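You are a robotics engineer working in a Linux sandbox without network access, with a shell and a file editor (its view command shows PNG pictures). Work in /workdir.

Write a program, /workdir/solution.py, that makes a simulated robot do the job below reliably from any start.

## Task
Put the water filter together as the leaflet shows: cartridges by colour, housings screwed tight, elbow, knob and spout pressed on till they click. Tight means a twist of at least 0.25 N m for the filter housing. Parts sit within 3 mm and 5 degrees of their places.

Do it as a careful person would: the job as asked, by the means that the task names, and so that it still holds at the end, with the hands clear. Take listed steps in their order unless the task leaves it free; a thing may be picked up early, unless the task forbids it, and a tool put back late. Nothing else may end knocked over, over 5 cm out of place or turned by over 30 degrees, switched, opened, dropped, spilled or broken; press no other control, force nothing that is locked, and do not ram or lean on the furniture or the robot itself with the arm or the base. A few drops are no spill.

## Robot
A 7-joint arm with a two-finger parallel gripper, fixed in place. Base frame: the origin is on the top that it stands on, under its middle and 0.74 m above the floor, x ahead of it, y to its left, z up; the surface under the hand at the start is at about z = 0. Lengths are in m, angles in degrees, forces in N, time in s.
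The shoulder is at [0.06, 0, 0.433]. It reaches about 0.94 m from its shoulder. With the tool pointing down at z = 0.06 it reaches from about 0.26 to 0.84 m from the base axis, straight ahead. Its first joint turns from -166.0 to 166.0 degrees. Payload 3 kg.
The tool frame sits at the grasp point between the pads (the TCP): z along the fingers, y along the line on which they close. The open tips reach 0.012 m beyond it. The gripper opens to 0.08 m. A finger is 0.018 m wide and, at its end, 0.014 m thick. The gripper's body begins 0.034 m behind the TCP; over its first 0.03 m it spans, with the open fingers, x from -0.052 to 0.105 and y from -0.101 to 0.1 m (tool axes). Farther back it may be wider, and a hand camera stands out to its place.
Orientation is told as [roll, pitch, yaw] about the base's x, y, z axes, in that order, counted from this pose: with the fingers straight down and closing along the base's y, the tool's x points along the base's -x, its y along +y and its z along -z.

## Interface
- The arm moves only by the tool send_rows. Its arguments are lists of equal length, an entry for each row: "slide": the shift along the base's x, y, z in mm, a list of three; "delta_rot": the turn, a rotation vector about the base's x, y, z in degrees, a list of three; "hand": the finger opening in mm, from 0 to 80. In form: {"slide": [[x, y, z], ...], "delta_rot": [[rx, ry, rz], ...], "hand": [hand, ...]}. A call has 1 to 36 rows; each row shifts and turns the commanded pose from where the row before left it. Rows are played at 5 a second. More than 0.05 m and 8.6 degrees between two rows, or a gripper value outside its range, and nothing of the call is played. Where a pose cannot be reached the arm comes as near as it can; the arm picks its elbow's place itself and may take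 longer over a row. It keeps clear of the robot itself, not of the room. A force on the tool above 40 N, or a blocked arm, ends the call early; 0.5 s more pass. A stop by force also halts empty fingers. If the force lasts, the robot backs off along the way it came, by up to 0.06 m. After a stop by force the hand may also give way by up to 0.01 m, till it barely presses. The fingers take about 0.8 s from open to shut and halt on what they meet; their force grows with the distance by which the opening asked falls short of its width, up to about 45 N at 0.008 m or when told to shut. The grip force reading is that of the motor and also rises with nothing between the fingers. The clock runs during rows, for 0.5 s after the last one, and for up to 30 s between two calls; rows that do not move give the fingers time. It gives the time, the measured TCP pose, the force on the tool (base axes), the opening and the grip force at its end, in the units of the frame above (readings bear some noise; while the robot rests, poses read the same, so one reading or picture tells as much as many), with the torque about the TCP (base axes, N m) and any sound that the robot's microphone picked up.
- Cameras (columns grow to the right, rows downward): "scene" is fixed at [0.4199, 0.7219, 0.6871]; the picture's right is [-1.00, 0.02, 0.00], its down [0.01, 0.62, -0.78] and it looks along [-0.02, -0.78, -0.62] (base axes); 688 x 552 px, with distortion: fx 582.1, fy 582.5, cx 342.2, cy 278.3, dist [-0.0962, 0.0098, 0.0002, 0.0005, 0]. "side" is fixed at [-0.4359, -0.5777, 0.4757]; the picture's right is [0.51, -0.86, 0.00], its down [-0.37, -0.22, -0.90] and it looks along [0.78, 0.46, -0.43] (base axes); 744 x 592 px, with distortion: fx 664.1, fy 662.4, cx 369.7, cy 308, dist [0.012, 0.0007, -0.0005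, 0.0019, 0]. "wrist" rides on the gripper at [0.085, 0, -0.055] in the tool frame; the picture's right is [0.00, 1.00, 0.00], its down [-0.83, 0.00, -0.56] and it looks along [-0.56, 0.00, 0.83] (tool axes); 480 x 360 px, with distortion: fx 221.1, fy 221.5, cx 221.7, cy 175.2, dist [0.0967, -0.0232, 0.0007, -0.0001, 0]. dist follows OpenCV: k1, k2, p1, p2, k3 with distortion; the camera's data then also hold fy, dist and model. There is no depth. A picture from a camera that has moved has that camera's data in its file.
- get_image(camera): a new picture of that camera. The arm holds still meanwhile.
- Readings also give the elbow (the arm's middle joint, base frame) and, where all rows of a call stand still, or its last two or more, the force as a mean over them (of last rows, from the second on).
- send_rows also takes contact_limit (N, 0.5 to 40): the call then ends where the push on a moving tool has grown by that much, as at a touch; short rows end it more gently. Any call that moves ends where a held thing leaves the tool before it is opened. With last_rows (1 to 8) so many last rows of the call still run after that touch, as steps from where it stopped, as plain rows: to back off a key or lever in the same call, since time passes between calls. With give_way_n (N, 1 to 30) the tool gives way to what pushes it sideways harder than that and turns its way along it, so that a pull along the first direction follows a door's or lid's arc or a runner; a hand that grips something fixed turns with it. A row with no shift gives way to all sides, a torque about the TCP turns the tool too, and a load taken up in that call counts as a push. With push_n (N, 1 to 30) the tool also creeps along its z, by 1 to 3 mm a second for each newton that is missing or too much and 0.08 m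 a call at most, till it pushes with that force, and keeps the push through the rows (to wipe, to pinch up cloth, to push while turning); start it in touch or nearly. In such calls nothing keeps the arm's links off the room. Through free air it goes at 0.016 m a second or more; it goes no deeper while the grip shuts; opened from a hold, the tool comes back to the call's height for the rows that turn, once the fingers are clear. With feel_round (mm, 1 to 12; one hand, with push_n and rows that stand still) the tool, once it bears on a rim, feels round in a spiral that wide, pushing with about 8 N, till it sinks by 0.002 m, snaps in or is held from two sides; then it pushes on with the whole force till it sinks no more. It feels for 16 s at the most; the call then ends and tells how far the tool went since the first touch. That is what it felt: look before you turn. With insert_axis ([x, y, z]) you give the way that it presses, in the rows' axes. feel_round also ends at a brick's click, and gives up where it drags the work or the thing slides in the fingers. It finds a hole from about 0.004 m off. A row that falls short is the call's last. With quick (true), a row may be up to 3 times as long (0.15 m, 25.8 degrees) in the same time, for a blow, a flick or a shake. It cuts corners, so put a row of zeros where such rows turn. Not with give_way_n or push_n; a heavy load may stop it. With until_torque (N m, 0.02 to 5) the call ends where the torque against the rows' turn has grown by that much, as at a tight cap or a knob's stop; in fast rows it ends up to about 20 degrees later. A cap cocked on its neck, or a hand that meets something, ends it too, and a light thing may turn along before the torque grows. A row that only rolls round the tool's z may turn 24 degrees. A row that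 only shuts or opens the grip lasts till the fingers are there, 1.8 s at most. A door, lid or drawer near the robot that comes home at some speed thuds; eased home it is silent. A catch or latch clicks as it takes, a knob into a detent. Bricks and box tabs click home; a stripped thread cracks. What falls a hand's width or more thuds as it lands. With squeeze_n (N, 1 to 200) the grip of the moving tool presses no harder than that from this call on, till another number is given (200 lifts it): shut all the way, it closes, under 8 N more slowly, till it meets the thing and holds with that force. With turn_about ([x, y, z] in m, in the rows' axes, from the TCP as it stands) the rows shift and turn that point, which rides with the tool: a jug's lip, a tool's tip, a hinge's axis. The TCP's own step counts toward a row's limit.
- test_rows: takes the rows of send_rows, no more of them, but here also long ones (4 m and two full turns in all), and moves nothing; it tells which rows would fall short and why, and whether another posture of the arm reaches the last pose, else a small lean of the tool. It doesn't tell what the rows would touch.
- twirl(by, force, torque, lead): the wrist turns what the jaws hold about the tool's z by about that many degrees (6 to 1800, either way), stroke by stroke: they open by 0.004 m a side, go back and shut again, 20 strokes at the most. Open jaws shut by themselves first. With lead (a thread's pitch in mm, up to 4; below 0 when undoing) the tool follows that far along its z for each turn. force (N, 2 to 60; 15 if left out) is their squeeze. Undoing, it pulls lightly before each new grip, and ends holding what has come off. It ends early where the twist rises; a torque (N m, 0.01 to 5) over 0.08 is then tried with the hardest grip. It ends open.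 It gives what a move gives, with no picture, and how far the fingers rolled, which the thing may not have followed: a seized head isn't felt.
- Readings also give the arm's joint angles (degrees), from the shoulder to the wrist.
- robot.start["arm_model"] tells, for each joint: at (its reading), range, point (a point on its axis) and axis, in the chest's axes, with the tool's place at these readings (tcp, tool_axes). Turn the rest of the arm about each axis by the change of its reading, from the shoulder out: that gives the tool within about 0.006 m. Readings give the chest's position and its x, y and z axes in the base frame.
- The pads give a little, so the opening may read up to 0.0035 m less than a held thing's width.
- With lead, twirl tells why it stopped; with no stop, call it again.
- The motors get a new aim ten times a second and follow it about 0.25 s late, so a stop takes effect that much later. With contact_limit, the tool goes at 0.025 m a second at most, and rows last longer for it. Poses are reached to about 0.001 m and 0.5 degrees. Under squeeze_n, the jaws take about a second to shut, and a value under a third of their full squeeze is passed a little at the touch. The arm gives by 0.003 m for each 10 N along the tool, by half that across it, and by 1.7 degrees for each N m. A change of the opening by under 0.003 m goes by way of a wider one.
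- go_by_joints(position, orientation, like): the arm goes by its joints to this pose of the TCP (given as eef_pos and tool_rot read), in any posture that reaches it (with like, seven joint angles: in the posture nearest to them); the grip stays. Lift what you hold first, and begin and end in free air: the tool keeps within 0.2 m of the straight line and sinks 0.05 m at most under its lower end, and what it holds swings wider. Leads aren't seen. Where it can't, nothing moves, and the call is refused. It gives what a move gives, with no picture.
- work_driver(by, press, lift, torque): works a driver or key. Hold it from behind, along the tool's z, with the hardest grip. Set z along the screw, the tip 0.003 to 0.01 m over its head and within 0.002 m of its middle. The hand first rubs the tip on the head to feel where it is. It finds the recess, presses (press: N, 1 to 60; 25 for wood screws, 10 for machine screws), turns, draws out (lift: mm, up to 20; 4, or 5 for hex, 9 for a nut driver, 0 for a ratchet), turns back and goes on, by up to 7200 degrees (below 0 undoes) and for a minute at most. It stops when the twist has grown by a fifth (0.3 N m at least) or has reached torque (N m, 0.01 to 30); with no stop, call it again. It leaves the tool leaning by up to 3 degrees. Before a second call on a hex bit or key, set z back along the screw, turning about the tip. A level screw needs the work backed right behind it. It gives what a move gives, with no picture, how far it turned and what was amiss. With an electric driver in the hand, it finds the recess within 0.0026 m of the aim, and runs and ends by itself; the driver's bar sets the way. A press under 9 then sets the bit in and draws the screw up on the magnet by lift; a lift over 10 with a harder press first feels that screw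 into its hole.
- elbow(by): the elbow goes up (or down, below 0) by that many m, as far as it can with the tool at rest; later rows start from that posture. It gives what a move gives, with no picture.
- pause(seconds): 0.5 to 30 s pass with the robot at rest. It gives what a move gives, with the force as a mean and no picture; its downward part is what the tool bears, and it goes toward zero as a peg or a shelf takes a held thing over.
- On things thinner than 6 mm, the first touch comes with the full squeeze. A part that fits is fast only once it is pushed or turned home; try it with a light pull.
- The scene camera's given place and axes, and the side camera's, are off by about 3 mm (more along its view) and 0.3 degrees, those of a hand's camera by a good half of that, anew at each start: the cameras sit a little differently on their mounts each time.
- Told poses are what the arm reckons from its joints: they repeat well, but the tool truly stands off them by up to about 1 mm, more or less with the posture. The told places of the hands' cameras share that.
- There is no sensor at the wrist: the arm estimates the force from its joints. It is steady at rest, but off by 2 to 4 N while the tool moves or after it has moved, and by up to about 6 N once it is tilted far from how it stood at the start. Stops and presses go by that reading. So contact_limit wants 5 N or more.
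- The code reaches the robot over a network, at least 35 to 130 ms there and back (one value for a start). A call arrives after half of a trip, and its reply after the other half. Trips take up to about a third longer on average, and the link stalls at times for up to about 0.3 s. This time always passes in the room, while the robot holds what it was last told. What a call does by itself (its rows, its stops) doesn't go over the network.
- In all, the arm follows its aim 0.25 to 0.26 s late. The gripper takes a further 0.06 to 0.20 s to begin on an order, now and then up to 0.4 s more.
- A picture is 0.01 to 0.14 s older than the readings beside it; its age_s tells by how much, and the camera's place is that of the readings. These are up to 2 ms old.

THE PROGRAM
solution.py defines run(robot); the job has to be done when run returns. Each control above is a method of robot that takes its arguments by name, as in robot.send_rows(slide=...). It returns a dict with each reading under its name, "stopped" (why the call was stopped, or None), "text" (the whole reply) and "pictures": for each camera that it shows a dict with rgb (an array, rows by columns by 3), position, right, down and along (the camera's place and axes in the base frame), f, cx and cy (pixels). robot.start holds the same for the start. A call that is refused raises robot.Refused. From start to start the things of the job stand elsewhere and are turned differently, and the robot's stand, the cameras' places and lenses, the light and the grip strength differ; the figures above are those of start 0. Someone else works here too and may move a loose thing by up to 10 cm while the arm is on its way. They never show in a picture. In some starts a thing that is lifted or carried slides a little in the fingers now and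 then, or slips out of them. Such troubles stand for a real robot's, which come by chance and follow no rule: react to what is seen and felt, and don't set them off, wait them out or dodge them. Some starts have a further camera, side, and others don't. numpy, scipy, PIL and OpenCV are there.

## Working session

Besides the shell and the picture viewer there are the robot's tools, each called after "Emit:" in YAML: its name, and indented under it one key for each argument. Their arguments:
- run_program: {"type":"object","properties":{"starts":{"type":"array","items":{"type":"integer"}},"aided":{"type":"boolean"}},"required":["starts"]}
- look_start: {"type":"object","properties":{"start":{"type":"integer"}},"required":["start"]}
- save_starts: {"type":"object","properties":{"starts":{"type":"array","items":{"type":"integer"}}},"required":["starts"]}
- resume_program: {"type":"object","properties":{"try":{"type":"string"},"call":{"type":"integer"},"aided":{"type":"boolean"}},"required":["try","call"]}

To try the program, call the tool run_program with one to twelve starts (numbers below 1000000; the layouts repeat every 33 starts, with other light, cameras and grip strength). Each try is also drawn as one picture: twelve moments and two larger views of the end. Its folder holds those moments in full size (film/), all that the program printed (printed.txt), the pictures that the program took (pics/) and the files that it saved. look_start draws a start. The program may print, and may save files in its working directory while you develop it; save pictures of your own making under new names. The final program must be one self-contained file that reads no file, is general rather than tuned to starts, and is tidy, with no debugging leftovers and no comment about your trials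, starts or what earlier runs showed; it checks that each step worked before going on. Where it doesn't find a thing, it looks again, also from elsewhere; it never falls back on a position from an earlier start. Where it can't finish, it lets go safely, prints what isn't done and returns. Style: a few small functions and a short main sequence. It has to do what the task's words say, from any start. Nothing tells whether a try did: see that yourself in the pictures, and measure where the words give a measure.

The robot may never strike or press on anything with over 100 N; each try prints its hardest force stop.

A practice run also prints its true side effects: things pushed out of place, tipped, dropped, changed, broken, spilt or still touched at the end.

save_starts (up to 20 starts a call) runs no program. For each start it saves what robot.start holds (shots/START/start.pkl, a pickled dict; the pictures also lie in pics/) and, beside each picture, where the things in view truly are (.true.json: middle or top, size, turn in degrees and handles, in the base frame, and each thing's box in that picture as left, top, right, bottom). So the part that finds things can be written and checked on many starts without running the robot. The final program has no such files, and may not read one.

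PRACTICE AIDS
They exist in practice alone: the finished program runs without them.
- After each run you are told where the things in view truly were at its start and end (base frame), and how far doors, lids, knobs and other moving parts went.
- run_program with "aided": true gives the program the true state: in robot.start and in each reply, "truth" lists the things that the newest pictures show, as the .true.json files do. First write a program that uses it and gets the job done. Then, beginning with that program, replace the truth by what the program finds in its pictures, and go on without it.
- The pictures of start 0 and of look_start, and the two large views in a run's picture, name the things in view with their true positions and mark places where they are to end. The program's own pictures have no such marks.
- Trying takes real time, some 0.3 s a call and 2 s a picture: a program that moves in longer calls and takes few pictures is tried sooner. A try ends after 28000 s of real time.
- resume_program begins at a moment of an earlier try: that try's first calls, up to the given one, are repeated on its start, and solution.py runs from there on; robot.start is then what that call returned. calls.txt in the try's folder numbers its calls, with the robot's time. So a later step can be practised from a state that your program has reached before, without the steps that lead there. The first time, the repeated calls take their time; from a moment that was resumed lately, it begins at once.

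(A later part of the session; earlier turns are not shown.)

```bash
cd /workdir; ls; ls src dev runs | head -120; wc -l src/*.py; cat src/a_geometry.py
```

```text
dev
pics
runs
shots
solution.py
src
start0
tmp
dev:
__pycache__
aid.py
aid2.py
b_survey.py
d1.py
ed.py
g1.py
g2.py
g3.py
g4.py
g5.py
g6.py
g7.py
g8.py
kin.py
kin2.py
l1.py
lib.py
m1.pkl
m1.py
m2.py
m3.py
m4.py
meas.py
mk.py
mot.py
mounts.pkl
rec.py
sheet.py
show.py
sol.py
t1.py
t2.py
vd.py

runs:
003_start0
004_start1
005_start1
006_start1
007_start1
008_start1
009_start1
010_start1
011_start1
011_start100
011_start34
011_start67
012_start1
012_start34
012_start67
012_start9
013_start1
013_start100
013_start133
013_start34
013_start67
014_start0
014_start10
014_start14
014_start16
014_start2
014_start20
014_start26
014_start29
014_start32
014_start9

src:
a_geometry.py
b_parts.py
c_vision.py
d_finding.py
e_reach.py
f_arm.py
g_cell.py
h_survey.py
  184 src/a_geometry.py
  107 src/b_parts.py
  135 src/c_vision.py
  167 src/d_finding.py
  129 src/e_reach.py
   62 src/f_arm.py
   52 src/g_cell.py
   92 src/h_survey.py
  928 total
"""Puts the water filter together in the order of its leaflet.

Lengths are in mm and angles in degrees. A pose is a 4 x 4 matrix; most helpers
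take whole stacks of them, so that many candidates are judged at once.
"""
from dataclasses import dataclass, field
from itertools import combinations, product

import cv2
import numpy as np
from scipy import ndimage
from scipy.spatial.transform import Rotation

X, Y, Z = np.eye(3)


class Trouble(Exception):
    """A step did not go as it should."""


# ---------------------------------------------------------------- geometry

def shift(vector):
    pose = np.zeros(np.shape(vector)[:-1] + (4, 4)) + np.eye(4)
    pose[..., :3, 3] = vector
    return pose


def turn(axis, angle):
    angle = np.radians(angle)[..., None, None]
    cross = np.zeros((4, 4))
    cross[:3, :3] = np.cross(np.eye(3), axis)
    return np.eye(4) + np.sin(angle) * cross + (1 - np.cos(angle)) * (cross @ cross)


def twist(step):
    """The pose for a shift and a rotation vector, six numbers in all."""
    step = np.asarray(step, float)
    pose = shift(step[..., :3])
    pose[..., :3, :3] = Rotation.from_rotvec(step[..., 3:], degrees=True).as_matrix()
    return pose


def inverse(pose):
    back = shift(-np.einsum("...ji,...j->...i", pose[..., :3, :3], pose[..., :3, 3]))
    back[..., :3, :3] = np.swapaxes(pose[..., :3, :3], -1, -2)
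    return back


def apply(pose, points):
    return np.asarray(points, float) @ np.swapaxes(pose[..., :3, :3], -1, -2) + pose[..., None, :3, 3]


def place_of(pose, point=(0, 0, 0)):
    return pose[..., :3, :3] @ np.asarray(point, float) + pose[..., :3, 3]


def length(vector):
    return np.sqrt(np.einsum("...i,...i->...", vector, vector))


def unit(vector):
    return vector / (length(vector)[..., None] + 1e-9)


def raised(pose, height):
    return shift(np.multiply.outer(height, Z)) @ pose


def withdrawn(tool, way):
    return tool @ shift(np.multiply.outer(way, -Z))


def lean(pose):
    return np.degrees(np.arccos(np.clip(pose[..., 2, 2], -1, 1)))


def heading(vector):
    return np.degrees(np.arctan2(vector[..., 1], vector[..., 0]))


def difference(first, second):
    """The shift and the rotation vector that lead from one pose to another."""
    rotation = Rotation.from_matrix(second[:3, :3] @ first[:3, :3].T)
    return np.r_[place_of(second) - place_of(first), rotation.as_rotvec(degrees=True)]


def grid(*axes):
    return np.stack(np.meshgrid(*axes, indexing="ij"), -1).reshape(-1, len(axes)).astype(float)


def span(reach, step):
    return np.arange(-reach, reach + step / 2, step)


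def circle(radius, angles):
    return radius * turn(Z, angles)[..., :3, 0]


class Shape:
    """A solid of cylinders (radius, end, end) and boxes (corner, corner).

    Tubes are cylinders whose rims don't show, glass hides nothing, and lines
    only show.
    """

    def __init__(self, cylinders=(), tubes=(), glass=(), lines=(), boxes=()):
        solids = [*cylinders, *tubes, *glass]
        self.radius = np.array([r for r, _, _ in solids], float)
        self.start = np.array([a for _, a, _ in solids], float).reshape(-1, 3)
        along = np.array([b for _, _, b in solids], float).reshape(-1, 3) - self.start
        self.axis, self.size = unit(along), length(along)
        self.opaque = (np.arange(len(solids)) < len(solids) - len(glass)) & (self.size > 1)
        self.boxes = np.array(boxes, float).reshape(-1, 2, 3)
        corners = np.vstack([self.start, self.start + along, *self.boxes])
        self.middle = (corners.min(0) + corners.max(0)) / 2
        self.bound = length(corners - self.middle).max() + self.radius.max(initial=0)
        edges = [e for solid in [*solids, *lines] for e in self._sides(*solid)]
        edges += [e for cylinder in cylinders for e in self._rims(*cylinder)]
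        self.edges = [np.array(column, float) for column in zip(*edges)]
        self.balls = np.array([(*(start + axis * along), radius)
                               for start, axis, size, radius in zip(self.start, self.axis, self.size, self.radius)
                               for along in np.arange(min(radius, size) / 2, size, max(radius, 8)) if size > 1]).reshape(-1, 4)
        self.balls[:, 2] = self.balls[:, 2:].max(1)

    @staticmethod
    def _sides(radius, start, end):
        along = np.subtract(end, start)
        count = min(round(length(along) / 3.5), 14)
        return [(start + along * (k + .5) / count, unit(along), side)
                for k in range(count) for side in {radius, -radius}]

    @staticmethod
    def _rims(radius, start, end):
        axis = unit(np.subtract(end, start))
        frame = Rotation.align_vectors([axis], [Z])[0].as_matrix()
        spokes = circle(1, np.linspace(0, 360, 12 + int(radius), endpoint=False)) @ frame.T
        ends = (start, end) if length(np.subtract(end, start)) > 1 else (end,)
        return [(centre + radius * spoke, np.cross(axis, spoke), 0) for centre in ends for spoke in spokes]

    def distance(self, points):
        """How far the points are outside the solid; below 0 inside."""
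        axial = points @ self.axis.T - (self.start * self.axis).sum(1)
        square = length(points)[..., None] ** 2 - 2 * points @ self.start.T + length(self.start) ** 2
        rounds = np.stack([np.sqrt(np.abs(square - axial ** 2)) - self.radius,
                           np.abs(axial - self.size / 2) - self.size / 2], -1)
        blocks = np.maximum(self.boxes[:, 0] - points[..., None, :], points[..., None, :] - self.boxes[:, 1])
        return np.minimum(*[(length(np.maximum(over, 0)) + np.minimum(over.max(-1), 0)).min(-1, initial=1e3)
                            for over in (rounds, blocks)])

    def hides(self, points, eye):
        """Whether something opaque stands between each point and the eye."""
        hidden = np.zeros(points.shape[:-1], bool)
        sight = eye - points
        for low, high in self.boxes[(self.boxes[:, 1] - self.boxes[:, 0]).min(1) > 10]:
            ends = (low + 2 - points) / (sight + 1e-9), (high - 2 - points) / (sight + 1e-9)
            hidden |= np.maximum(np.minimum(*ends).max(-1), 0) < np.minimum(np.maximum(*ends).min(-1), 1)
        for k in np.flatnonzero(self.opaque):
            offset, axis = points - self.start[k], self.axis[k]
            axial, climb = offset @ axis, sight @ axis + 1e-9
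            ends = (.4 - axial) / climb, (self.size[k] - .4 - axial) / climb
            first, last = np.maximum(np.minimum(*ends), 0), np.minimum(np.maximum(*ends), 1)
            offset, drift = offset - axial[..., None] * axis, sight - climb[..., None] * axis
            nearest = np.clip(-(offset * drift).sum(-1) / (length(drift) ** 2 + 1e-9), first, last)
            hidden |= (first < last) & (length(offset + nearest[..., None] * drift) < self.radius[k] - .4)
        return hidden

    def outline(self, eye, every=1):
        """Points of the edges as seen from the eye, their tangents, and which of them show."""
        centres, tangents, radii = (column[::every] for column in self.edges)
        points = centres + radii[:, None] * unit(np.cross(tangents, eye - centres))
        return points, tangents, ~self.hides(points, eye)


def post(radius, low, high, x=0, y=0):
    return radius, (x, y, low), (x, y, high)


def disc(radius, height, x=0, y=0):
    return post(radius, height, height + .1, x, y)


def bent(radius, points):
    return [(radius, a, b) for a, b in zip(points, points[1:])]
```

```bash
cd /workdir; cat src/b_parts.py; cat src/c_vision.py
```

```text
# ------------------------------------------------------------------- parts

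# Colours as logarithms of red, green and blue, counted from the table's.
WHITE, BLACK, GLASS = (.1, .1, .1), (-1.15, -1.15, -1.1), (-.4, -.28, -.22)
BLUE, YELLOW, ORANGE = (-1.07, -.72, -.2), (-.1, -.27, -1.22), (.1, -.25, -.65)
SPINS, PITCHES = np.arange(0, 360, 10), span(70, 5)
BOSSES = (-86, 0, 86)
SEAL_RADIUS = 26.25


@dataclass(eq=False)
class Kind:
    """What is known of a sort of thing. Its frame stands on its foot."""
    name: str
    shape: Shape
    colour: tuple = None
    patch: tuple = (0, 0)       # radius and height of a circle inside its colour
    ring: tuple = None          # radius and height of the rim it is spotted by
    tumbles: tuple = ()         # (roll, tip) of the ways it may lie on its side
    grips: list = field(default_factory=list)
    round: bool = True
    count: int = 1
    depth: float = 0            # how far it slides into its seat
    clicks: bool = False


@dataclass(eq=False)
class Thing:
    kind: Kind
    pose: np.ndarray
    likeness: float = 0

    @property
    def shape(self):
        return self.kind.shape

    @property
    def middle(self):
        return place_of(self.pose, self.shape.middle)


def grips(width, point, spins=None, pitches=PITCHES, aside=0, above=False):
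    """Pairs of a width and tool poses that hold a part alike.

    The pads' middle is at the point, or with above their lowest corner.
    """
    found = []
    for spin, pitch in product([SPINS] if spins is None else np.reshape(spins, (-1, 1)), pitches):
        rise = above * 9.3 * (np.cos(np.radians(pitch)) + abs(np.sin(np.radians(pitch))))
        found.append((width, shift(point) @ turn(Z, spin) @ shift((0, aside, rise)) @ withdrawn(turn(Y, 180 + pitch), 3)))
    return found


def cartridge(name, colour):
    return Kind(name + " cartridge", Shape([post(20, 0, 96), disc(6.8, 96), disc(6.8, -.1)]), colour, (14, 88), (20, 96),
                [(0, 90)], grips(39.5, (0, 0, 78)), depth=16)


BASE = Kind("base", Shape(
    [solid for x in BOSSES for solid in (post(22.7, 32, 47.2, x, 14), post(6.3, 47.2, 62.6, x, 14), disc(6.2, 32, x - 30.6, -38))]
    + [post(12, 32, 53.5, -150, 12), disc(6.5, 53.5, -150, 12), post(12, 32, 53.2, 150, 20), disc(6.5, 53.2, 150, 20),
       post(12.9, 32, 36, 150, -34), post(3.8, 36, 47.4, 150, -34)], boxes=[((-175, -58, 0), (175, 58, 33))]),
    ring=(22.7, 47.2), grips=grips(45.6, (0, 14, 34.7), (0, 180), span(35, 5), above=True), round=False)
MAT = Kind("mat", Shape(
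    [solid for x, y, top in ((72.4, -90, 20.4), (72.4, 0, 20.4), (72.4, 90, 20.4), (128.4, -90, 27))
     for solid in (post(10.2, 8, top, x, y), disc(6.6, top, x, y))] + [post(10.2, 8, 32, 128.1, 105.2)],
    lines=bent(0, [(-41.3, -134.6, 8), (158.3, -134.6, 8), (158.3, 134.6, 8), (-41.3, 134.6, 8), (-41.3, -134.6, 8)]),
    boxes=[((-41.3, -134.6, 0), (158.3, 134.6, 8))]
    + [((-31, y + rail - 2, 8), (31, y + rail + 2, 16)) for y in (-90, 0, 90) for rail in (-17, 17)]), round=False)
SEAL = Kind("seal", Shape(tubes=bent(2.25, circle(SEAL_RADIUS, np.arange(0, 361, 15)) + 2.25 * Z)), BLACK, (SEAL_RADIUS, 2),
            (28.5, 2.25), count=3,
            grips=[grip for side in (1, -1) for low, pitches in ((.7, span(10, 10)), (-3, span(40, 5)))
                   for grip in grips(5.5, (0, 0, low), None, pitches, side * SEAL_RADIUS, above=True)])
CARTRIDGES = cartridge("white", WHITE), cartridge("black", BLACK), cartridge("orange", ORANGE)
STOPPER = Kind("stopper", Shape([post(6.6, 0, 10.8), post(15.9, 10.8, 13.3), post(7, 13.3, 24)]), BLUE, (9, 13), None,
               [(0, 48)], grips(13.4, (0, 0, 14.5), above=True), count=3, depth=10)
HOUSING = Kind("housing", Shape([disc(28.7, 20), disc(23.3, 20), disc(24.7, 127)], tubes=[post(29, 0, 20)], glass=[post(25.7, 20, 127)]),
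               GLASS, (10, 90), (23.3, 20), [(0, 91.5)], grips(51.6, (0, 0, 110)), count=3, depth=116)
SCREEN = Kind("screen", Shape([post(5.9, 0, 17), post(10.8, 17, 18.8), post(6.3, 18.8, 28.3), disc(2.8, 28.3)]), YELLOW, (4, 21), None,
              [(0, 74), (0, 114)], grips(12, (0, 0, 19.5), above=True), depth=16)
ELBOW = Kind("elbow", Shape([post(16, 0, 35.3), (7.2, (16, 0, 28.3), (29.6, 0, 28.3)), (7.4, (29.6, 0, 28.3), (33.8, 0, 28.3))]),
             WHITE, (9, 18), None, [(75, 90), (-75, 90)],
             grips(49.3, (9, 0, 27), (90, -90)) + grips(31.6, (0, 0, 24), [s + d for s in (0, 180) for d in (-30, -15, 0, 15, 30)]),
             round=False, depth=21, clicks=True)
KNOB = Kind("knob", Shape([post(13.4, 0, 19.8)]), BLUE, (7, 11), None, [(0, 90)], grips(27, (0, 0, 4), above=True), depth=12, clicks=True)
ARCH = [(37 - 37 * np.cos(angle), 0, 132.5 + 37 * np.sin(angle)) for angle in np.linspace(0, np.pi, 13)]
SPOUT = Kind("spout", Shape([post(9.3, 19, 42)], tubes=[post(5, 0, 19), *bent(4.7, [(0, 0, 42), *ARCH, (74, 0, 122)])]),
             grips=grips(9.3, (1, 0, 142), (0, 180), span(50, 5)), round=False, depth=18, clicks=True)
LEAFLET = Kind("leaflet", Shape(lines=bent(0, [(0, -210, 200), (0, -210, 0), (0, 210, 0), (0, 210, 200)]),
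                                boxes=[((0, -212, -20), (130, 212, 302))]))
WALL = Kind("wall", Shape(lines=bent(0, [(x, 0, 0) for x in span(600, 200)]), boxes=[((-2000, 0, -50), (2000, 300, 2000))]))
STAND = Kind("stand", Shape([post(110, 0, 70), post(35, 100, 1200, -160, 170)], boxes=[((-200, -125, 70), (150, 220, 100))]))
COLUMN = Kind("robot", Shape([post(80, 100, 330, 60), post(125, 330, 520, 60)], boxes=[((-95, -95, 100), (60, 95, 240))]))
PARTS = SEAL, *CARTRIDGES, STOPPER, HOUSING, SCREEN, ELBOW, KNOB, SPOUT

# The leaflet's steps, each with the pose of its part on the base.
STEPS = [*((SEAL, shift((x, 14, 32))) for x in BOSSES),
         *((kind, shift((x, 14, 48))) for kind, x in zip(CARTRIDGES, BOSSES)),
         *((STOPPER, shift((x, 14, 133.5))) for x in BOSSES),
         *((HOUSING, shift((x, 14, 44))) for x in BOSSES),
         (SCREEN, shift((-150, 12, 37.5))),
         (ELBOW, shift((-150, 12, 45)) @ turn(Z, 90)),
         (KNOB, shift((150, -34, 35.5))),
         (SPOUT, shift((150, 20, 36)) @ turn(Z, -90))]
SPOUT_HOLDER = 128.1, 105.2, 13.5


# ------------------------------------------------------------------ seeing

FINGER_CORNERS = np.array([(x, y, z) for x in (-11, 11) for y, z in ((-1, 13.5), (16, 13.5), (31, -15), (31, -50), (3, -50))])


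class View:
    """A picture of the wrist camera with its geometry."""

    def __init__(self, picture, tool, opening, mount):
        self.told = shift(np.array(picture["position"]) * 1000)
        axes = np.transpose([picture[name] for name in ("right", "down", "along")])
        self.told[:3, :3] = Rotation.from_matrix(axes).as_matrix()
        self.mount, self.tool = mount, tool
        self.focal = np.array([picture["f"], picture.get("fy", picture["f"])])
        self.centre = np.array([picture["cx"], picture["cy"]])
        self.lens = np.array(picture.get("dist", np.zeros(5)))
        self.rgb = cv2.GaussianBlur(picture["rgb"].astype(np.float32), (0, 0), .7)
        tone = np.log(self.rgb + 6)
        self.tone = tone - np.median(tone[tone.sum(2) >= np.median(tone.sum(2))], 0)
        self.open = np.zeros(self.rgb.shape[:2], np.float32)
        self.open[4:-18, 4:-4] = 1
        for side in (1, -1):
            corners = self.project(apply(tool, (FINGER_CORNERS + Y * opening / 2) * (1, side, 1)))
            cv2.fillConvexPoly(self.open, cv2.convexHull(corners.astype(np.int32)), 0)
        self.grain = grain_of(self.tone) * self.open[..., None]

    @property
    def pose(self):
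        return self.told @ self.mount

    def project(self, points):
        local = apply(inverse(self.pose), points)
        flat = np.clip(local[..., :2] / np.maximum(local[..., 2:], 1), -1.5, 1.5)
        k1, k2, p1, p2, k3 = self.lens
        r2 = np.minimum(length(flat)[..., None] ** 2, 2.5)
        return self.centre + self.focal * (flat * (1 + r2 * (k1 + r2 * (k2 + r2 * k3))) + r2 * (p2, p1)
                                           + 2 * flat * (flat @ (p2, p1))[..., None])

    def rays(self, pixels):
        matrix = np.array([[self.focal[0], 0, self.centre[0]], [0, self.focal[1], self.centre[1]], Z])
        flat = cv2.undistortPoints(pixels.reshape(-1, 1, 2), matrix, self.lens).reshape(-1, 2)
        return unit(np.c_[flat, np.ones(len(flat))] @ self.pose[:3, :3].T)

    def sees(self, points, others=()):
        """The pixels of the points, and which of them are in sight."""
        pixels = self.project(points)
        shows = sample(self.open, pixels) > .99
        shows[shows] = ~hidden(np.asarray(points)[shows], place_of(self.pose), others)
        return pixels, shows

    def outline(self, shape, poses, others=(), every=1):
        """For a shape in some poses: its edge points, their pixels and normals, and which show."""
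        local, tangents, shows = shape.outline(apply(inverse(poses), [place_of(self.pose)]), every)
        pixels, clear = self.sees(apply(poses, local), others)
        along = unit(self.project(apply(poses, local + .1 * tangents)) - pixels)
        return local, pixels, along[..., ::-1] * (1, -1), shows & clear


def hidden(points, eyes, things):
    return np.any([thing.shape.hides(apply(inverse(thing.pose), points), apply(inverse(thing.pose), np.atleast_2d(eyes)))
                   for thing in things], 0)


def sample(image, pixels):
    rows = pixels.astype(np.float32).reshape(len(pixels), -1, 2)
    return cv2.remap(image, rows, None, cv2.INTER_LINEAR).reshape(pixels.shape[:-1] + image.shape[2:])


def grain_of(tone):
    """The direction of the edge at each pixel as a doubled angle, of length near 1 where it is clear."""
    gx, gy = (cv2.Sobel(tone, -1, *order, scale=1 / 8) for order in ((1, 0), (0, 1)))
    xx, yy, xy = (gx * gx).sum(2), (gy * gy).sum(2), (gx * gy).sum(2)
    return np.dstack([xx - yy, 2 * xy]) / (xx + yy + .07 ** 2)[..., None]


def doubled(normals):
    return np.stack([normals[..., 0] ** 2 - normals[..., 1] ** 2, 2 * normals[..., 0] * normals[..., 1]], -1)


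def match(shape, poses, views, others=()):
    """How well the shape's edges agree with the pictures in each pose: 0 for chance, 1 for a full match."""
    if len(poses) > 500:
        return np.concatenate([match(shape, some, views, others) for some in np.array_split(poses, len(poses) // 500 + 1)])
    every = 1 + 2 * (len(shape.edges[0]) // 200) if len(poses) > 100 else 1
    agreement, count = np.zeros(len(poses)), 12
    for view in views:
        _, pixels, normals, shows = view.outline(shape, poses, others, every)
        agreement += ((sample(view.grain, pixels) * doubled(normals)).sum(-1) * shows).sum(-1)
        count += shows.sum(-1)
    return agreement / count


def nearest_edges(view, pixels, normals, reach):
    """How far along its normal the picture's edge lies from each pixel, and how clear that edge is."""
    steps = span(reach + .75, .25)
    profile = sample(view.rgb, pixels[:, None] + steps[:, None] * normals[:, None])
    slope = length(profile[:, 4:] - profile[:, :-4])
    steps, rows = steps[2:-2], np.arange(len(pixels))
    peaks = (slope[:, 1:-1] > slope[:, :-2]) & (slope[:, 1:-1] >= slope[:, 2:])
    k = (slope[:, 1:-1] * peaks / (1 + (steps[1:-1] / reach) ** 2)).argmax(1) + 1
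    before, top, after = slope[rows, k - 1], slope[rows, k], slope[rows, k + 1]
    offsets = steps[k] + np.clip((after - before) / (2 * top - before - after + 1e-6), -1, 1) / 8
    agreement = (sample(view.grain, pixels + offsets[:, None] * normals) * doubled(normals)).sum(-1)
    return offsets, np.maximum(agreement, 0) * peaks.any(1)


def refine(shape, pose, views, spread, axes=None, others=(), mount_spread=None):
    """Fits a pose to the pictures' edges, and with mount_spread the camera's mount as well.

    The spread tells how far the pose may be off along and about the axes, which
    are the base frame's at the shape's middle if none are given.
    """
    axes = shift(place_of(pose, shape.middle)) if axes is None else axes
    spread = np.r_[spread, np.zeros(6) if mount_spread is None else mount_spread]
    mount, fit = views[0].mount.copy(), np.zeros(12)
    for reach in (4, 3, 2.5, 2, 1.5, 1.5):
        trials = (fit + np.vstack([np.zeros(12), np.eye(12) * .01])) * spread
        poses = axes @ twist(trials[:, :6]) @ inverse(axes) @ pose
        rows = [np.zeros((0, 14))]
        for view in views:
            local, pixels, normals, shows = view.outline(shape, poses[0], others)
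            if shows.any():
                seen = view.pose @ inverse(view.told @ mount @ twist(trials[:, 6:])) @ poses
                slopes = ((view.project(apply(seen[1:], local)) - pixels) * normals).sum(-1).T / .01
                rows.append(np.c_[(slopes[shows], *nearest_edges(view, pixels[shows], normals[shows], reach))])
        slopes, offsets, clarity = np.split(np.vstack(rows), [12, 13], 1)
        step = np.zeros(12)
        for scale in (reach / 2, reach / 3, reach / 4):
            weighted = slopes.T * (clarity / (1 + ((offsets - slopes @ step[:, None]) / scale) ** 2)).T
            step = np.linalg.solve(weighted @ slopes + np.eye(12), weighted @ offsets[:, 0] - fit)
        fit += step
        views[0].mount[:] = mount @ twist((fit * spread)[6:])
    return axes @ twist((fit * spread)[:6]) @ inverse(axes) @ pose
```

```bash
cd /workdir; cat src/d_finding.py; cat src/e_reach.py
```

```text
# ----------------------------------------------------------------- finding

def facing(views, point, others=(), count=4):
    """The nearest of the views that have the point in sight."""
    seeing = [view for view in views if view.sees([point], others)[1][0]]
    return sorted(seeing, key=lambda view: length(place_of(view.pose) - point))[:count]


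def off_colour(tone, colour):
    miss = tone - colour
    return length(miss - .7 * miss.mean(-1, keepdims=True))


def likeness(kind, poses, views, others=()):
    """The match of the edges, less what the colour is off."""
    score = match(kind.shape, poses, views, others)
    if kind.colour is None:
        return score
    radius, height = kind.patch
    points = apply(poses, circle(radius, np.arange(0, 360, 60)) + height * Z)
    miss, count = 1e-3, 1e-3
    for view in views:
        pixels, shows = view.sees(points, others)
        miss += (np.clip(off_colour(sample(view.tone, pixels), kind.colour) - .3, 0, .5) * shows).sum(-1)
        count += shows.sum(-1)
    return score - miss / count


def ring_cue(radius):
    offsets = grid(*[span(2 * round(radius / 2) + 4, 2)] * 2)
    weights = np.exp(-((length(offsets) - radius) / 1.8) ** 2)
    kernel = (doubled(unit(offsets)) * weights[:, None] / weights.sum()).reshape(round(len(offsets) ** .5), -1, 2)

    def cue(tone, shows):
        grain = grain_of(tone) * shows[..., None]
        return sum(cv2.filter2D(grain[..., k], -1, kernel[..., k].T) for k in (0, 1))
    return cue


def blob_cue(colour, radius):
    def cue(tone, shows):
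        tint = tone.mean(2) if colour == WHITE else -np.minimum(off_colour(tone, colour), .8)
        ground = cv2.morphologyEx(np.where(shows, tint, 9), cv2.MORPH_OPEN, np.ones((radius + 9, radius + 9)))
        return cv2.GaussianBlur(np.maximum(tint - ground, 0) * shows, (0, 0), radius / 4)
    return cue


def sites(cue, views, region, level, count, others=()):
    """The places in the region (middle, reach), at that level, where the cue is strongest."""
    middle, reach = region
    axis = span(reach, 2)
    points = (grid(axis, axis, [level]) + middle * (1, 1, 0)).reshape(len(axis), -1, 3)
    total, seen = 0, .5
    for view in views:
        pixels, shows = view.sees(points, others)
        total, seen = total + cue(sample(view.tone, pixels), shows) * shows, seen + shows
    strength = total / seen
    peaks = (strength == ndimage.maximum_filter(strength, 9)) & (strength > .03)
    return points[peaks][np.argsort(-strength[peaks])[:count]] * (1, 1, 0)


def climb(kind, poses, views, spread, others=()):
    """The thing that fits the pictures best near any of these poses."""
    dice = np.random.default_rng(0)
    for scale in (1, .6, .35):
        best = poses[np.argsort(-likeness(kind, poses, views))[:12]].repeat(25, 0)
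        axes = shift(place_of(best, kind.shape.middle))
        tried = axes @ twist(dice.normal(0, scale, (len(best), 6)) * spread) @ inverse(axes) @ best
        poses = np.concatenate([best[::25], tried])
    pose = refine(kind.shape, poses[likeness(kind, poses, views, others).argmax()], views, spread, others=others)
    return Thing(kind, pose, likeness(kind, pose[None], views, others)[0])


def best_of(things):
    return max(things, key=lambda thing: thing.likeness, default=None)


def rests(kind):
    """The poses in which a part may stand or lie on the table or the mat, round the origin."""
    yaws = turn(Z, SPINS)
    poses = np.concatenate([yaws[:1] if kind.round else yaws] + [yaws @ turn(Y, tip) @ turn(Z, roll) for roll, tip in kind.tumbles])
    poses = poses @ shift(-kind.patch[1] * Z)
    rims = np.vstack([kind.shape.outline(1e4 * eye)[0] for eye in (X, Y)])
    poses = raised(poses, -apply(poses, rims)[..., 2].min(1))
    offsets = span(4 * round(kind.shape.bound / 28), 4)
    return (shift(grid(offsets, offsets, (0, 8)))[:, None] @ poses).reshape(-1, 4, 4)


def settle(kind, poses, views, others=()):
    """As climb, for a part that most likely rests squarely but may lean on something."""
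    square = climb(kind, poses, views, (2.5, 2.5, 0, 0, 0, 5), others)
    if square.likeness > .15 and not kind.ring:
        leaning = climb(kind, square.pose[None], views, (2, 2, 3, 10, 10, 5), others)
        if leaning.likeness > square.likeness + .06:
            return leaning
    return square


def sightings(kind, views, region, others, fallen=False):
    """Things of this kind that the views may show in the region."""
    guesses, count = [], kind.count + (5 if region[1] > 300 else 2)
    if kind.ring:
        radius, height = kind.ring
        for floor in (0, 8, 16) if fallen else (16 * (kind is SEAL),):
            guesses += [(site + floor * Z, shift([floor * Z]))
                        for site in sites(ring_cue(radius), views, region, floor + height, count, others)]
    if kind.tumbles and (fallen or not kind.ring):
        poses = rests(kind)
        guesses += [(site, poses) for site in sites(blob_cue(kind.colour, kind.patch[0] + 7), views, region, 20, count, others)]
    return [settle(kind, shift(site * (1, 1, 0)) @ poses, seeing, others)
            for site, poses in guesses if (seeing := facing(views, site + 25 * Z, others))]


def turned_about(kind, places, offsets, views):
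    """A large thing that has one of the offsets at one of the places."""
    poses = (turn(Z, np.arange(0, 360, 3))[:, None] @ shift(-np.array(offsets))).reshape(-1, 4, 4)
    return best_of(climb(kind, shift(place * (1, 1, 0)) @ poses, seeing, (2, 2, 0, 0, 0, 1))
                   for place in places if (seeing := facing(views, place)))


def landmarks(views):
    """Points in space that one view and the next both show."""
    sift, found, points = cv2.SIFT_create(contrastThreshold=.02), [], []
    for view in views:
        keys, looks = sift.detectAndCompute(view.rgb.mean(2).astype(np.uint8), view.open.astype(np.uint8))
        if keys:
            found.append((place_of(view.pose), view.rays(np.array([key.pt for key in keys])), looks))
    for (eye, rays, looks), (next_eye, next_rays, next_looks) in zip(found, found[1:]):
        for pair in cv2.BFMatcher(crossCheck=True).match(looks, next_looks):
            ray, next_ray = rays[pair.queryIdx], next_rays[pair.trainIdx]
            normal = np.cross(ray, next_ray)
            way = np.cross(next_eye - eye, next_ray) @ normal / (normal @ normal + 1e-9)
            if way > 0 and abs(unit(normal) @ (next_eye - eye)) < 3:
                points.append(eye + way * ray)
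    return np.reshape(points, (-1, 3))


def find_leaflet(views):
    """The plane, leaning back by 30 degrees, that holds most of the landmarks above the table."""
    points = landmarks(views)
    points = points[(points[:, 2] > 20) & (points[:, 2] < 300)]
    if len(points) < 20:
        return None
    frames = turn(Z, np.arange(360)) @ turn(Y, 30)
    local = apply(inverse(frames), points)
    members = np.abs(local[:, ::3, None, 0] - local[:, None, :, 0]) < 4
    frame, anchor = np.unravel_index(members.sum(2).argmax(), members.shape[:2])
    middle = place_of(frames[frame], np.median(local[frame][members[frame, anchor]], 0))
    foot = middle - frames[frame, :3, 2] * middle[2] / frames[frame, 2, 2]
    return climb(LEAFLET, shift(foot) @ frames[frame] @ shift(np.outer(span(90, 2), Y)), views, (1.5, 1.5, 0, 0, 0, .5))


def find_wall(views, mat, others):
    """The wall rises from the table's far edge, which runs along the mat."""
    poses = (mat.pose @ shift(np.outer(np.arange(250, 700, 2), Y))[:, None] @ turn(Z, span(2, .5))).reshape(-1, 4, 4)
    scores = match(WALL.shape, poses, views, others)
    return Thing(WALL, poses[np.argmax(scores > .8 * scores.max())], scores.max())


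def find_spout(views, mat, others):
    poses = mat.pose @ shift(SPOUT_HOLDER) @ turn(Z, np.arange(0, 360, 5)) @ turn(Y, 3)
    seeing = [view for view in views if view.sees(apply(poses[0], [(0, 0, 40), (0, 0, 150)]))[1].any()]
    pose = refine(SPOUT.shape, poses[match(SPOUT.shape, poses, seeing, others).argmax()], seeing, (1, 1, .5, 1.5, 1.5, 3),
                  mat.pose @ shift(SPOUT_HOLDER), others)
    return Thing(SPOUT, pose, match(SPOUT.shape, pose[None], seeing, others)[0])


# ---------------------------------------------------------------- reaching

SHOULDER, UPPER_ARM, FOREARM, WRIST = np.array([(60, 0, 433), (82.5, 0, 316), (-82.5, 0, 384), (88, 0, -207)])
LOWEST, HIGHEST = np.array([(-164, -99, -164, 32, -164, -33, -209), (164, 99, 164, 174, 164, 179, 119)])
CAMERA = shift((85, 0, -55)) @ turn(Y, -34)
BLOCKED = 100       # costs from here on mean that it can't be done

# Balls (x, y, z, radius) that fill a finger, the rest of the hand and the forearm.
FINGER_BALLS = np.array([(x, y, 12.3, 0) for x in (-9, 9) for y in (0, 13)]
                        + [(-2, 7, 4.5, 7), (2, 7, 4.5, 7), (0, 9.5, -8, 9), (0, 16, -23, 10)])
HAND_BALLS = np.array([(0, y, -56, 23) for y in span(82, 20.5)] + [(0, y, -92, 33) for y in span(70, 28)]
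                      + [(x, y, z, 14) for x in (80, 95) for y in (-5, 5) for z in (-58, -76)]
                      + [(50, 0, -72, 18), (-42, 0, -57, 16), (-42, 0, -75, 16), (-62, 0, -127, 30), (0, 0, -148, 54), (0, 0, -205, 60)])
ARM_BALLS = np.array([(0, 0, 0, 80), (-82, 0, 100, 70), (-82, 0, 200, 75), (-82, 0, 300, 85), (-82, 0, 384, 85)])


def finger_balls(opening):
    return np.vstack([(FINGER_BALLS + (0, opening / 2, 0, 0)) * (1, side, 1, 1) for side in (1, -1)])


def forearm_and_tool(joints):
    q = np.moveaxis(joints, -1, 0)
    forearm = shift(SHOULDER) @ turn(Z, q[0]) @ turn(Y, q[1]) @ turn(Z, q[2]) @ shift(UPPER_ARM) @ turn(Y, q[3])
    wrist = forearm @ shift(FOREARM) @ turn(Z, q[4]) @ turn(Y, q[5] - 180)
    return forearm, wrist @ shift(WRIST) @ turn(Z, -q[6]) @ turn(Y, 180)


def joints_for(tool, roll):
    """The joint angles that reach a pose with the last joint at roll; nan where there are none."""
    wrist = tool @ turn(Y, 180) @ turn(Z, roll) @ shift(-WRIST)
    way = -place_of(inverse(wrist), SHOULDER)
    upper, fore = length(UPPER_ARM), length(FOREARM)
    with np.errstate(invalid="ignore"):
        bend = np.degrees(np.arccos((length(way) ** 2 - upper ** 2 - fore ** 2) / (2 * upper * fore))
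                          + np.arcsin(UPPER_ARM[0] / upper) - np.arcsin(FOREARM[0] / fore))
        bent_way = place_of(turn(Y, -bend), UPPER_ARM) + FOREARM
        nod = np.degrees(np.arctan2(-way[..., 0], way[..., 2]) - np.arccos(bent_way[..., 2] / length(way[..., ::2])))
    swing = heading((turn(Y, nod)[..., :3, :3] @ way[..., None])[..., 0] * bent_way[..., :1] * (1, -1, 1))
    shoulder = wrist @ turn(Y, -nod) @ turn(Z, -swing) @ turn(Y, -bend)
    side = np.where(shoulder[..., 2, :1] > 0, -1, 1)
    return np.stack(np.broadcast_arrays(heading(side * shoulder[..., :3, 2]), side[..., 0] * lean(shoulder),
                                        heading(side * shoulder[..., 2, :2] * (-1, 1)), bend, swing, (nod + 270) % 360 - 90, roll), -1)


def postures(tools):
    """For each row of tool poses: the least strain with which the arm passes them, and its joint angles."""
    joints = joints_for(tools[:, None], np.arange(LOWEST[6] + 4, HIGHEST[6], 6.)[:, None])
    margin = np.minimum(joints - LOWEST, HIGHEST - joints)
    strain = (np.where(margin > 1.5, 3 * np.exp(-np.abs(margin) / 5), BLOCKED).sum(-1)
              + np.nan_to_num((joints[..., 2] / 60) ** 2 + (joints[..., 4] / 70) ** 2)).max(-1)
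    return strain.min(1), joints[np.arange(len(tools)), strain.argmin(1)]


def gaps(poses, balls, things):
    """How far each of the balls, carried in each of the poses, stays from the table and the things."""
    centres = apply(poses, balls[:, :3])
    radii = np.broadcast_to(balls[:, 3], centres.shape[:-1])
    gap = centres[..., 2] - radii
    for thing in things:
        near = length(centres - thing.middle) < thing.shape.bound + radii + 40
        gap[near] = np.minimum(gap[near], thing.shape.distance(apply(inverse(thing.pose), centres[near])) - radii[near])
    return gap


def crowding(poses, balls, things, least, comfort):
    gap = gaps(poses, balls, things).min(-1, initial=1e3)
    return np.where(gap < least, BLOCKED + least - gap, 4 * np.exp((least - np.maximum(gap, least)) / comfort))


def arm_crowding(joints, things):
    return crowding(forearm_and_tool(joints)[0], ARM_BALLS, [thing for thing in things if thing.kind is not COLUMN], 2, 14)


def way_in(tools):
    """The open hand comes and goes along its fingers."""
    return withdrawn(tools[..., None, :, :], [0, 12, 30, 55, 85])


def way_out(tools, rise):
    """With a part, the hand first rises and then backs away."""
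    return withdrawn(raised(tools[..., None, :, :], [rise / 2, rise, rise, rise]), [0, 0, 35, 70])


def effort(tools, opening, things, rise=0, load=np.zeros((0, 4)), held=np.eye(4)):
    """The cost of working at each tool pose, and the joint angles where the way in and the way out end.

    The load is the balls of a part, and held its pose in the hand.
    """
    cost, ends = np.full(len(tools), 1. * BLOCKED), np.zeros((len(tools), 2, 7))
    come, leave = way_in(tools), way_out(tools, rise)
    crowd = (crowding(come, finger_balls(opening), things, .3, 2).max(1)
             + crowding(np.concatenate([come, leave], 1), HAND_BALLS, things, 3, 8).max(1))
    free = crowd < BLOCKED
    if free.any():
        crowd += crowding(leave[:, 2:] @ held[..., None, :, :], load, things, 2, 5).max(1)
        strain, joints = postures(np.stack([come[:, -1], leave[:, -1], tools], 1)[free])
        cost[free] = crowd[free] + strain + arm_crowding(np.nan_to_num(joints), things).max(1) + ((180 - lean(tools[free])) / 45) ** 2
        ends[free] = joints[:, :2]
    return cost, ends


def heights_over(joints):
    """Postures above this one, with the tool turned alike, and last the folded arm."""
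    lifts = np.array([(0, -a, 0, -b, 0, a + b, 0) for a in (0, 10, 22, 40) for b in (0, 14, 32)])
    folded = heading(place_of(forearm_and_tool(joints)[1]) - SHOULDER), -25, 0, 135, 0, 70, joints[6]
    return np.vstack([joints, np.clip(joints + lifts[1:], LOWEST + 8, HIGHEST - 8), folded])


def leg_costs(starts, ends, balls, things):
    """The cost of going straight by the joints from each start to each end."""
    change = ends - starts[:, None]
    size = np.abs(change * (1, 1, 1, 1, .6, .6, .3)).max(-1)
    shares = np.linspace(0, 1, 2 + int(size.max() / 3))[1:]
    joints = starts[:, None, None] + change[:, :, None] * shares[:, None]
    crowd = crowding(forearm_and_tool(joints)[1], balls, things, 2, 14) + arm_crowding(joints, things)
    return (size > 0) * (.3 + size / 60 + 3 * crowd.max(-1) + crowd.mean(-1) * size / 8)


def route(start, goal, balls, things):
    """The postures to pass on the way to the goal."""
    ups, downs = heights_over(start), heights_over(goal)
    cost = (leg_costs(start[None], ups, balls, things).T + leg_costs(ups, downs, balls, things)
            + leg_costs(downs, goal[None], balls, things).T)
    up, down = np.unravel_index(cost.argmin(), cost.shape)
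    if cost[up, down] > 3 * BLOCKED:
        raise Trouble("there is no free way for the arm")
    return ups[up], downs[down], goal
```

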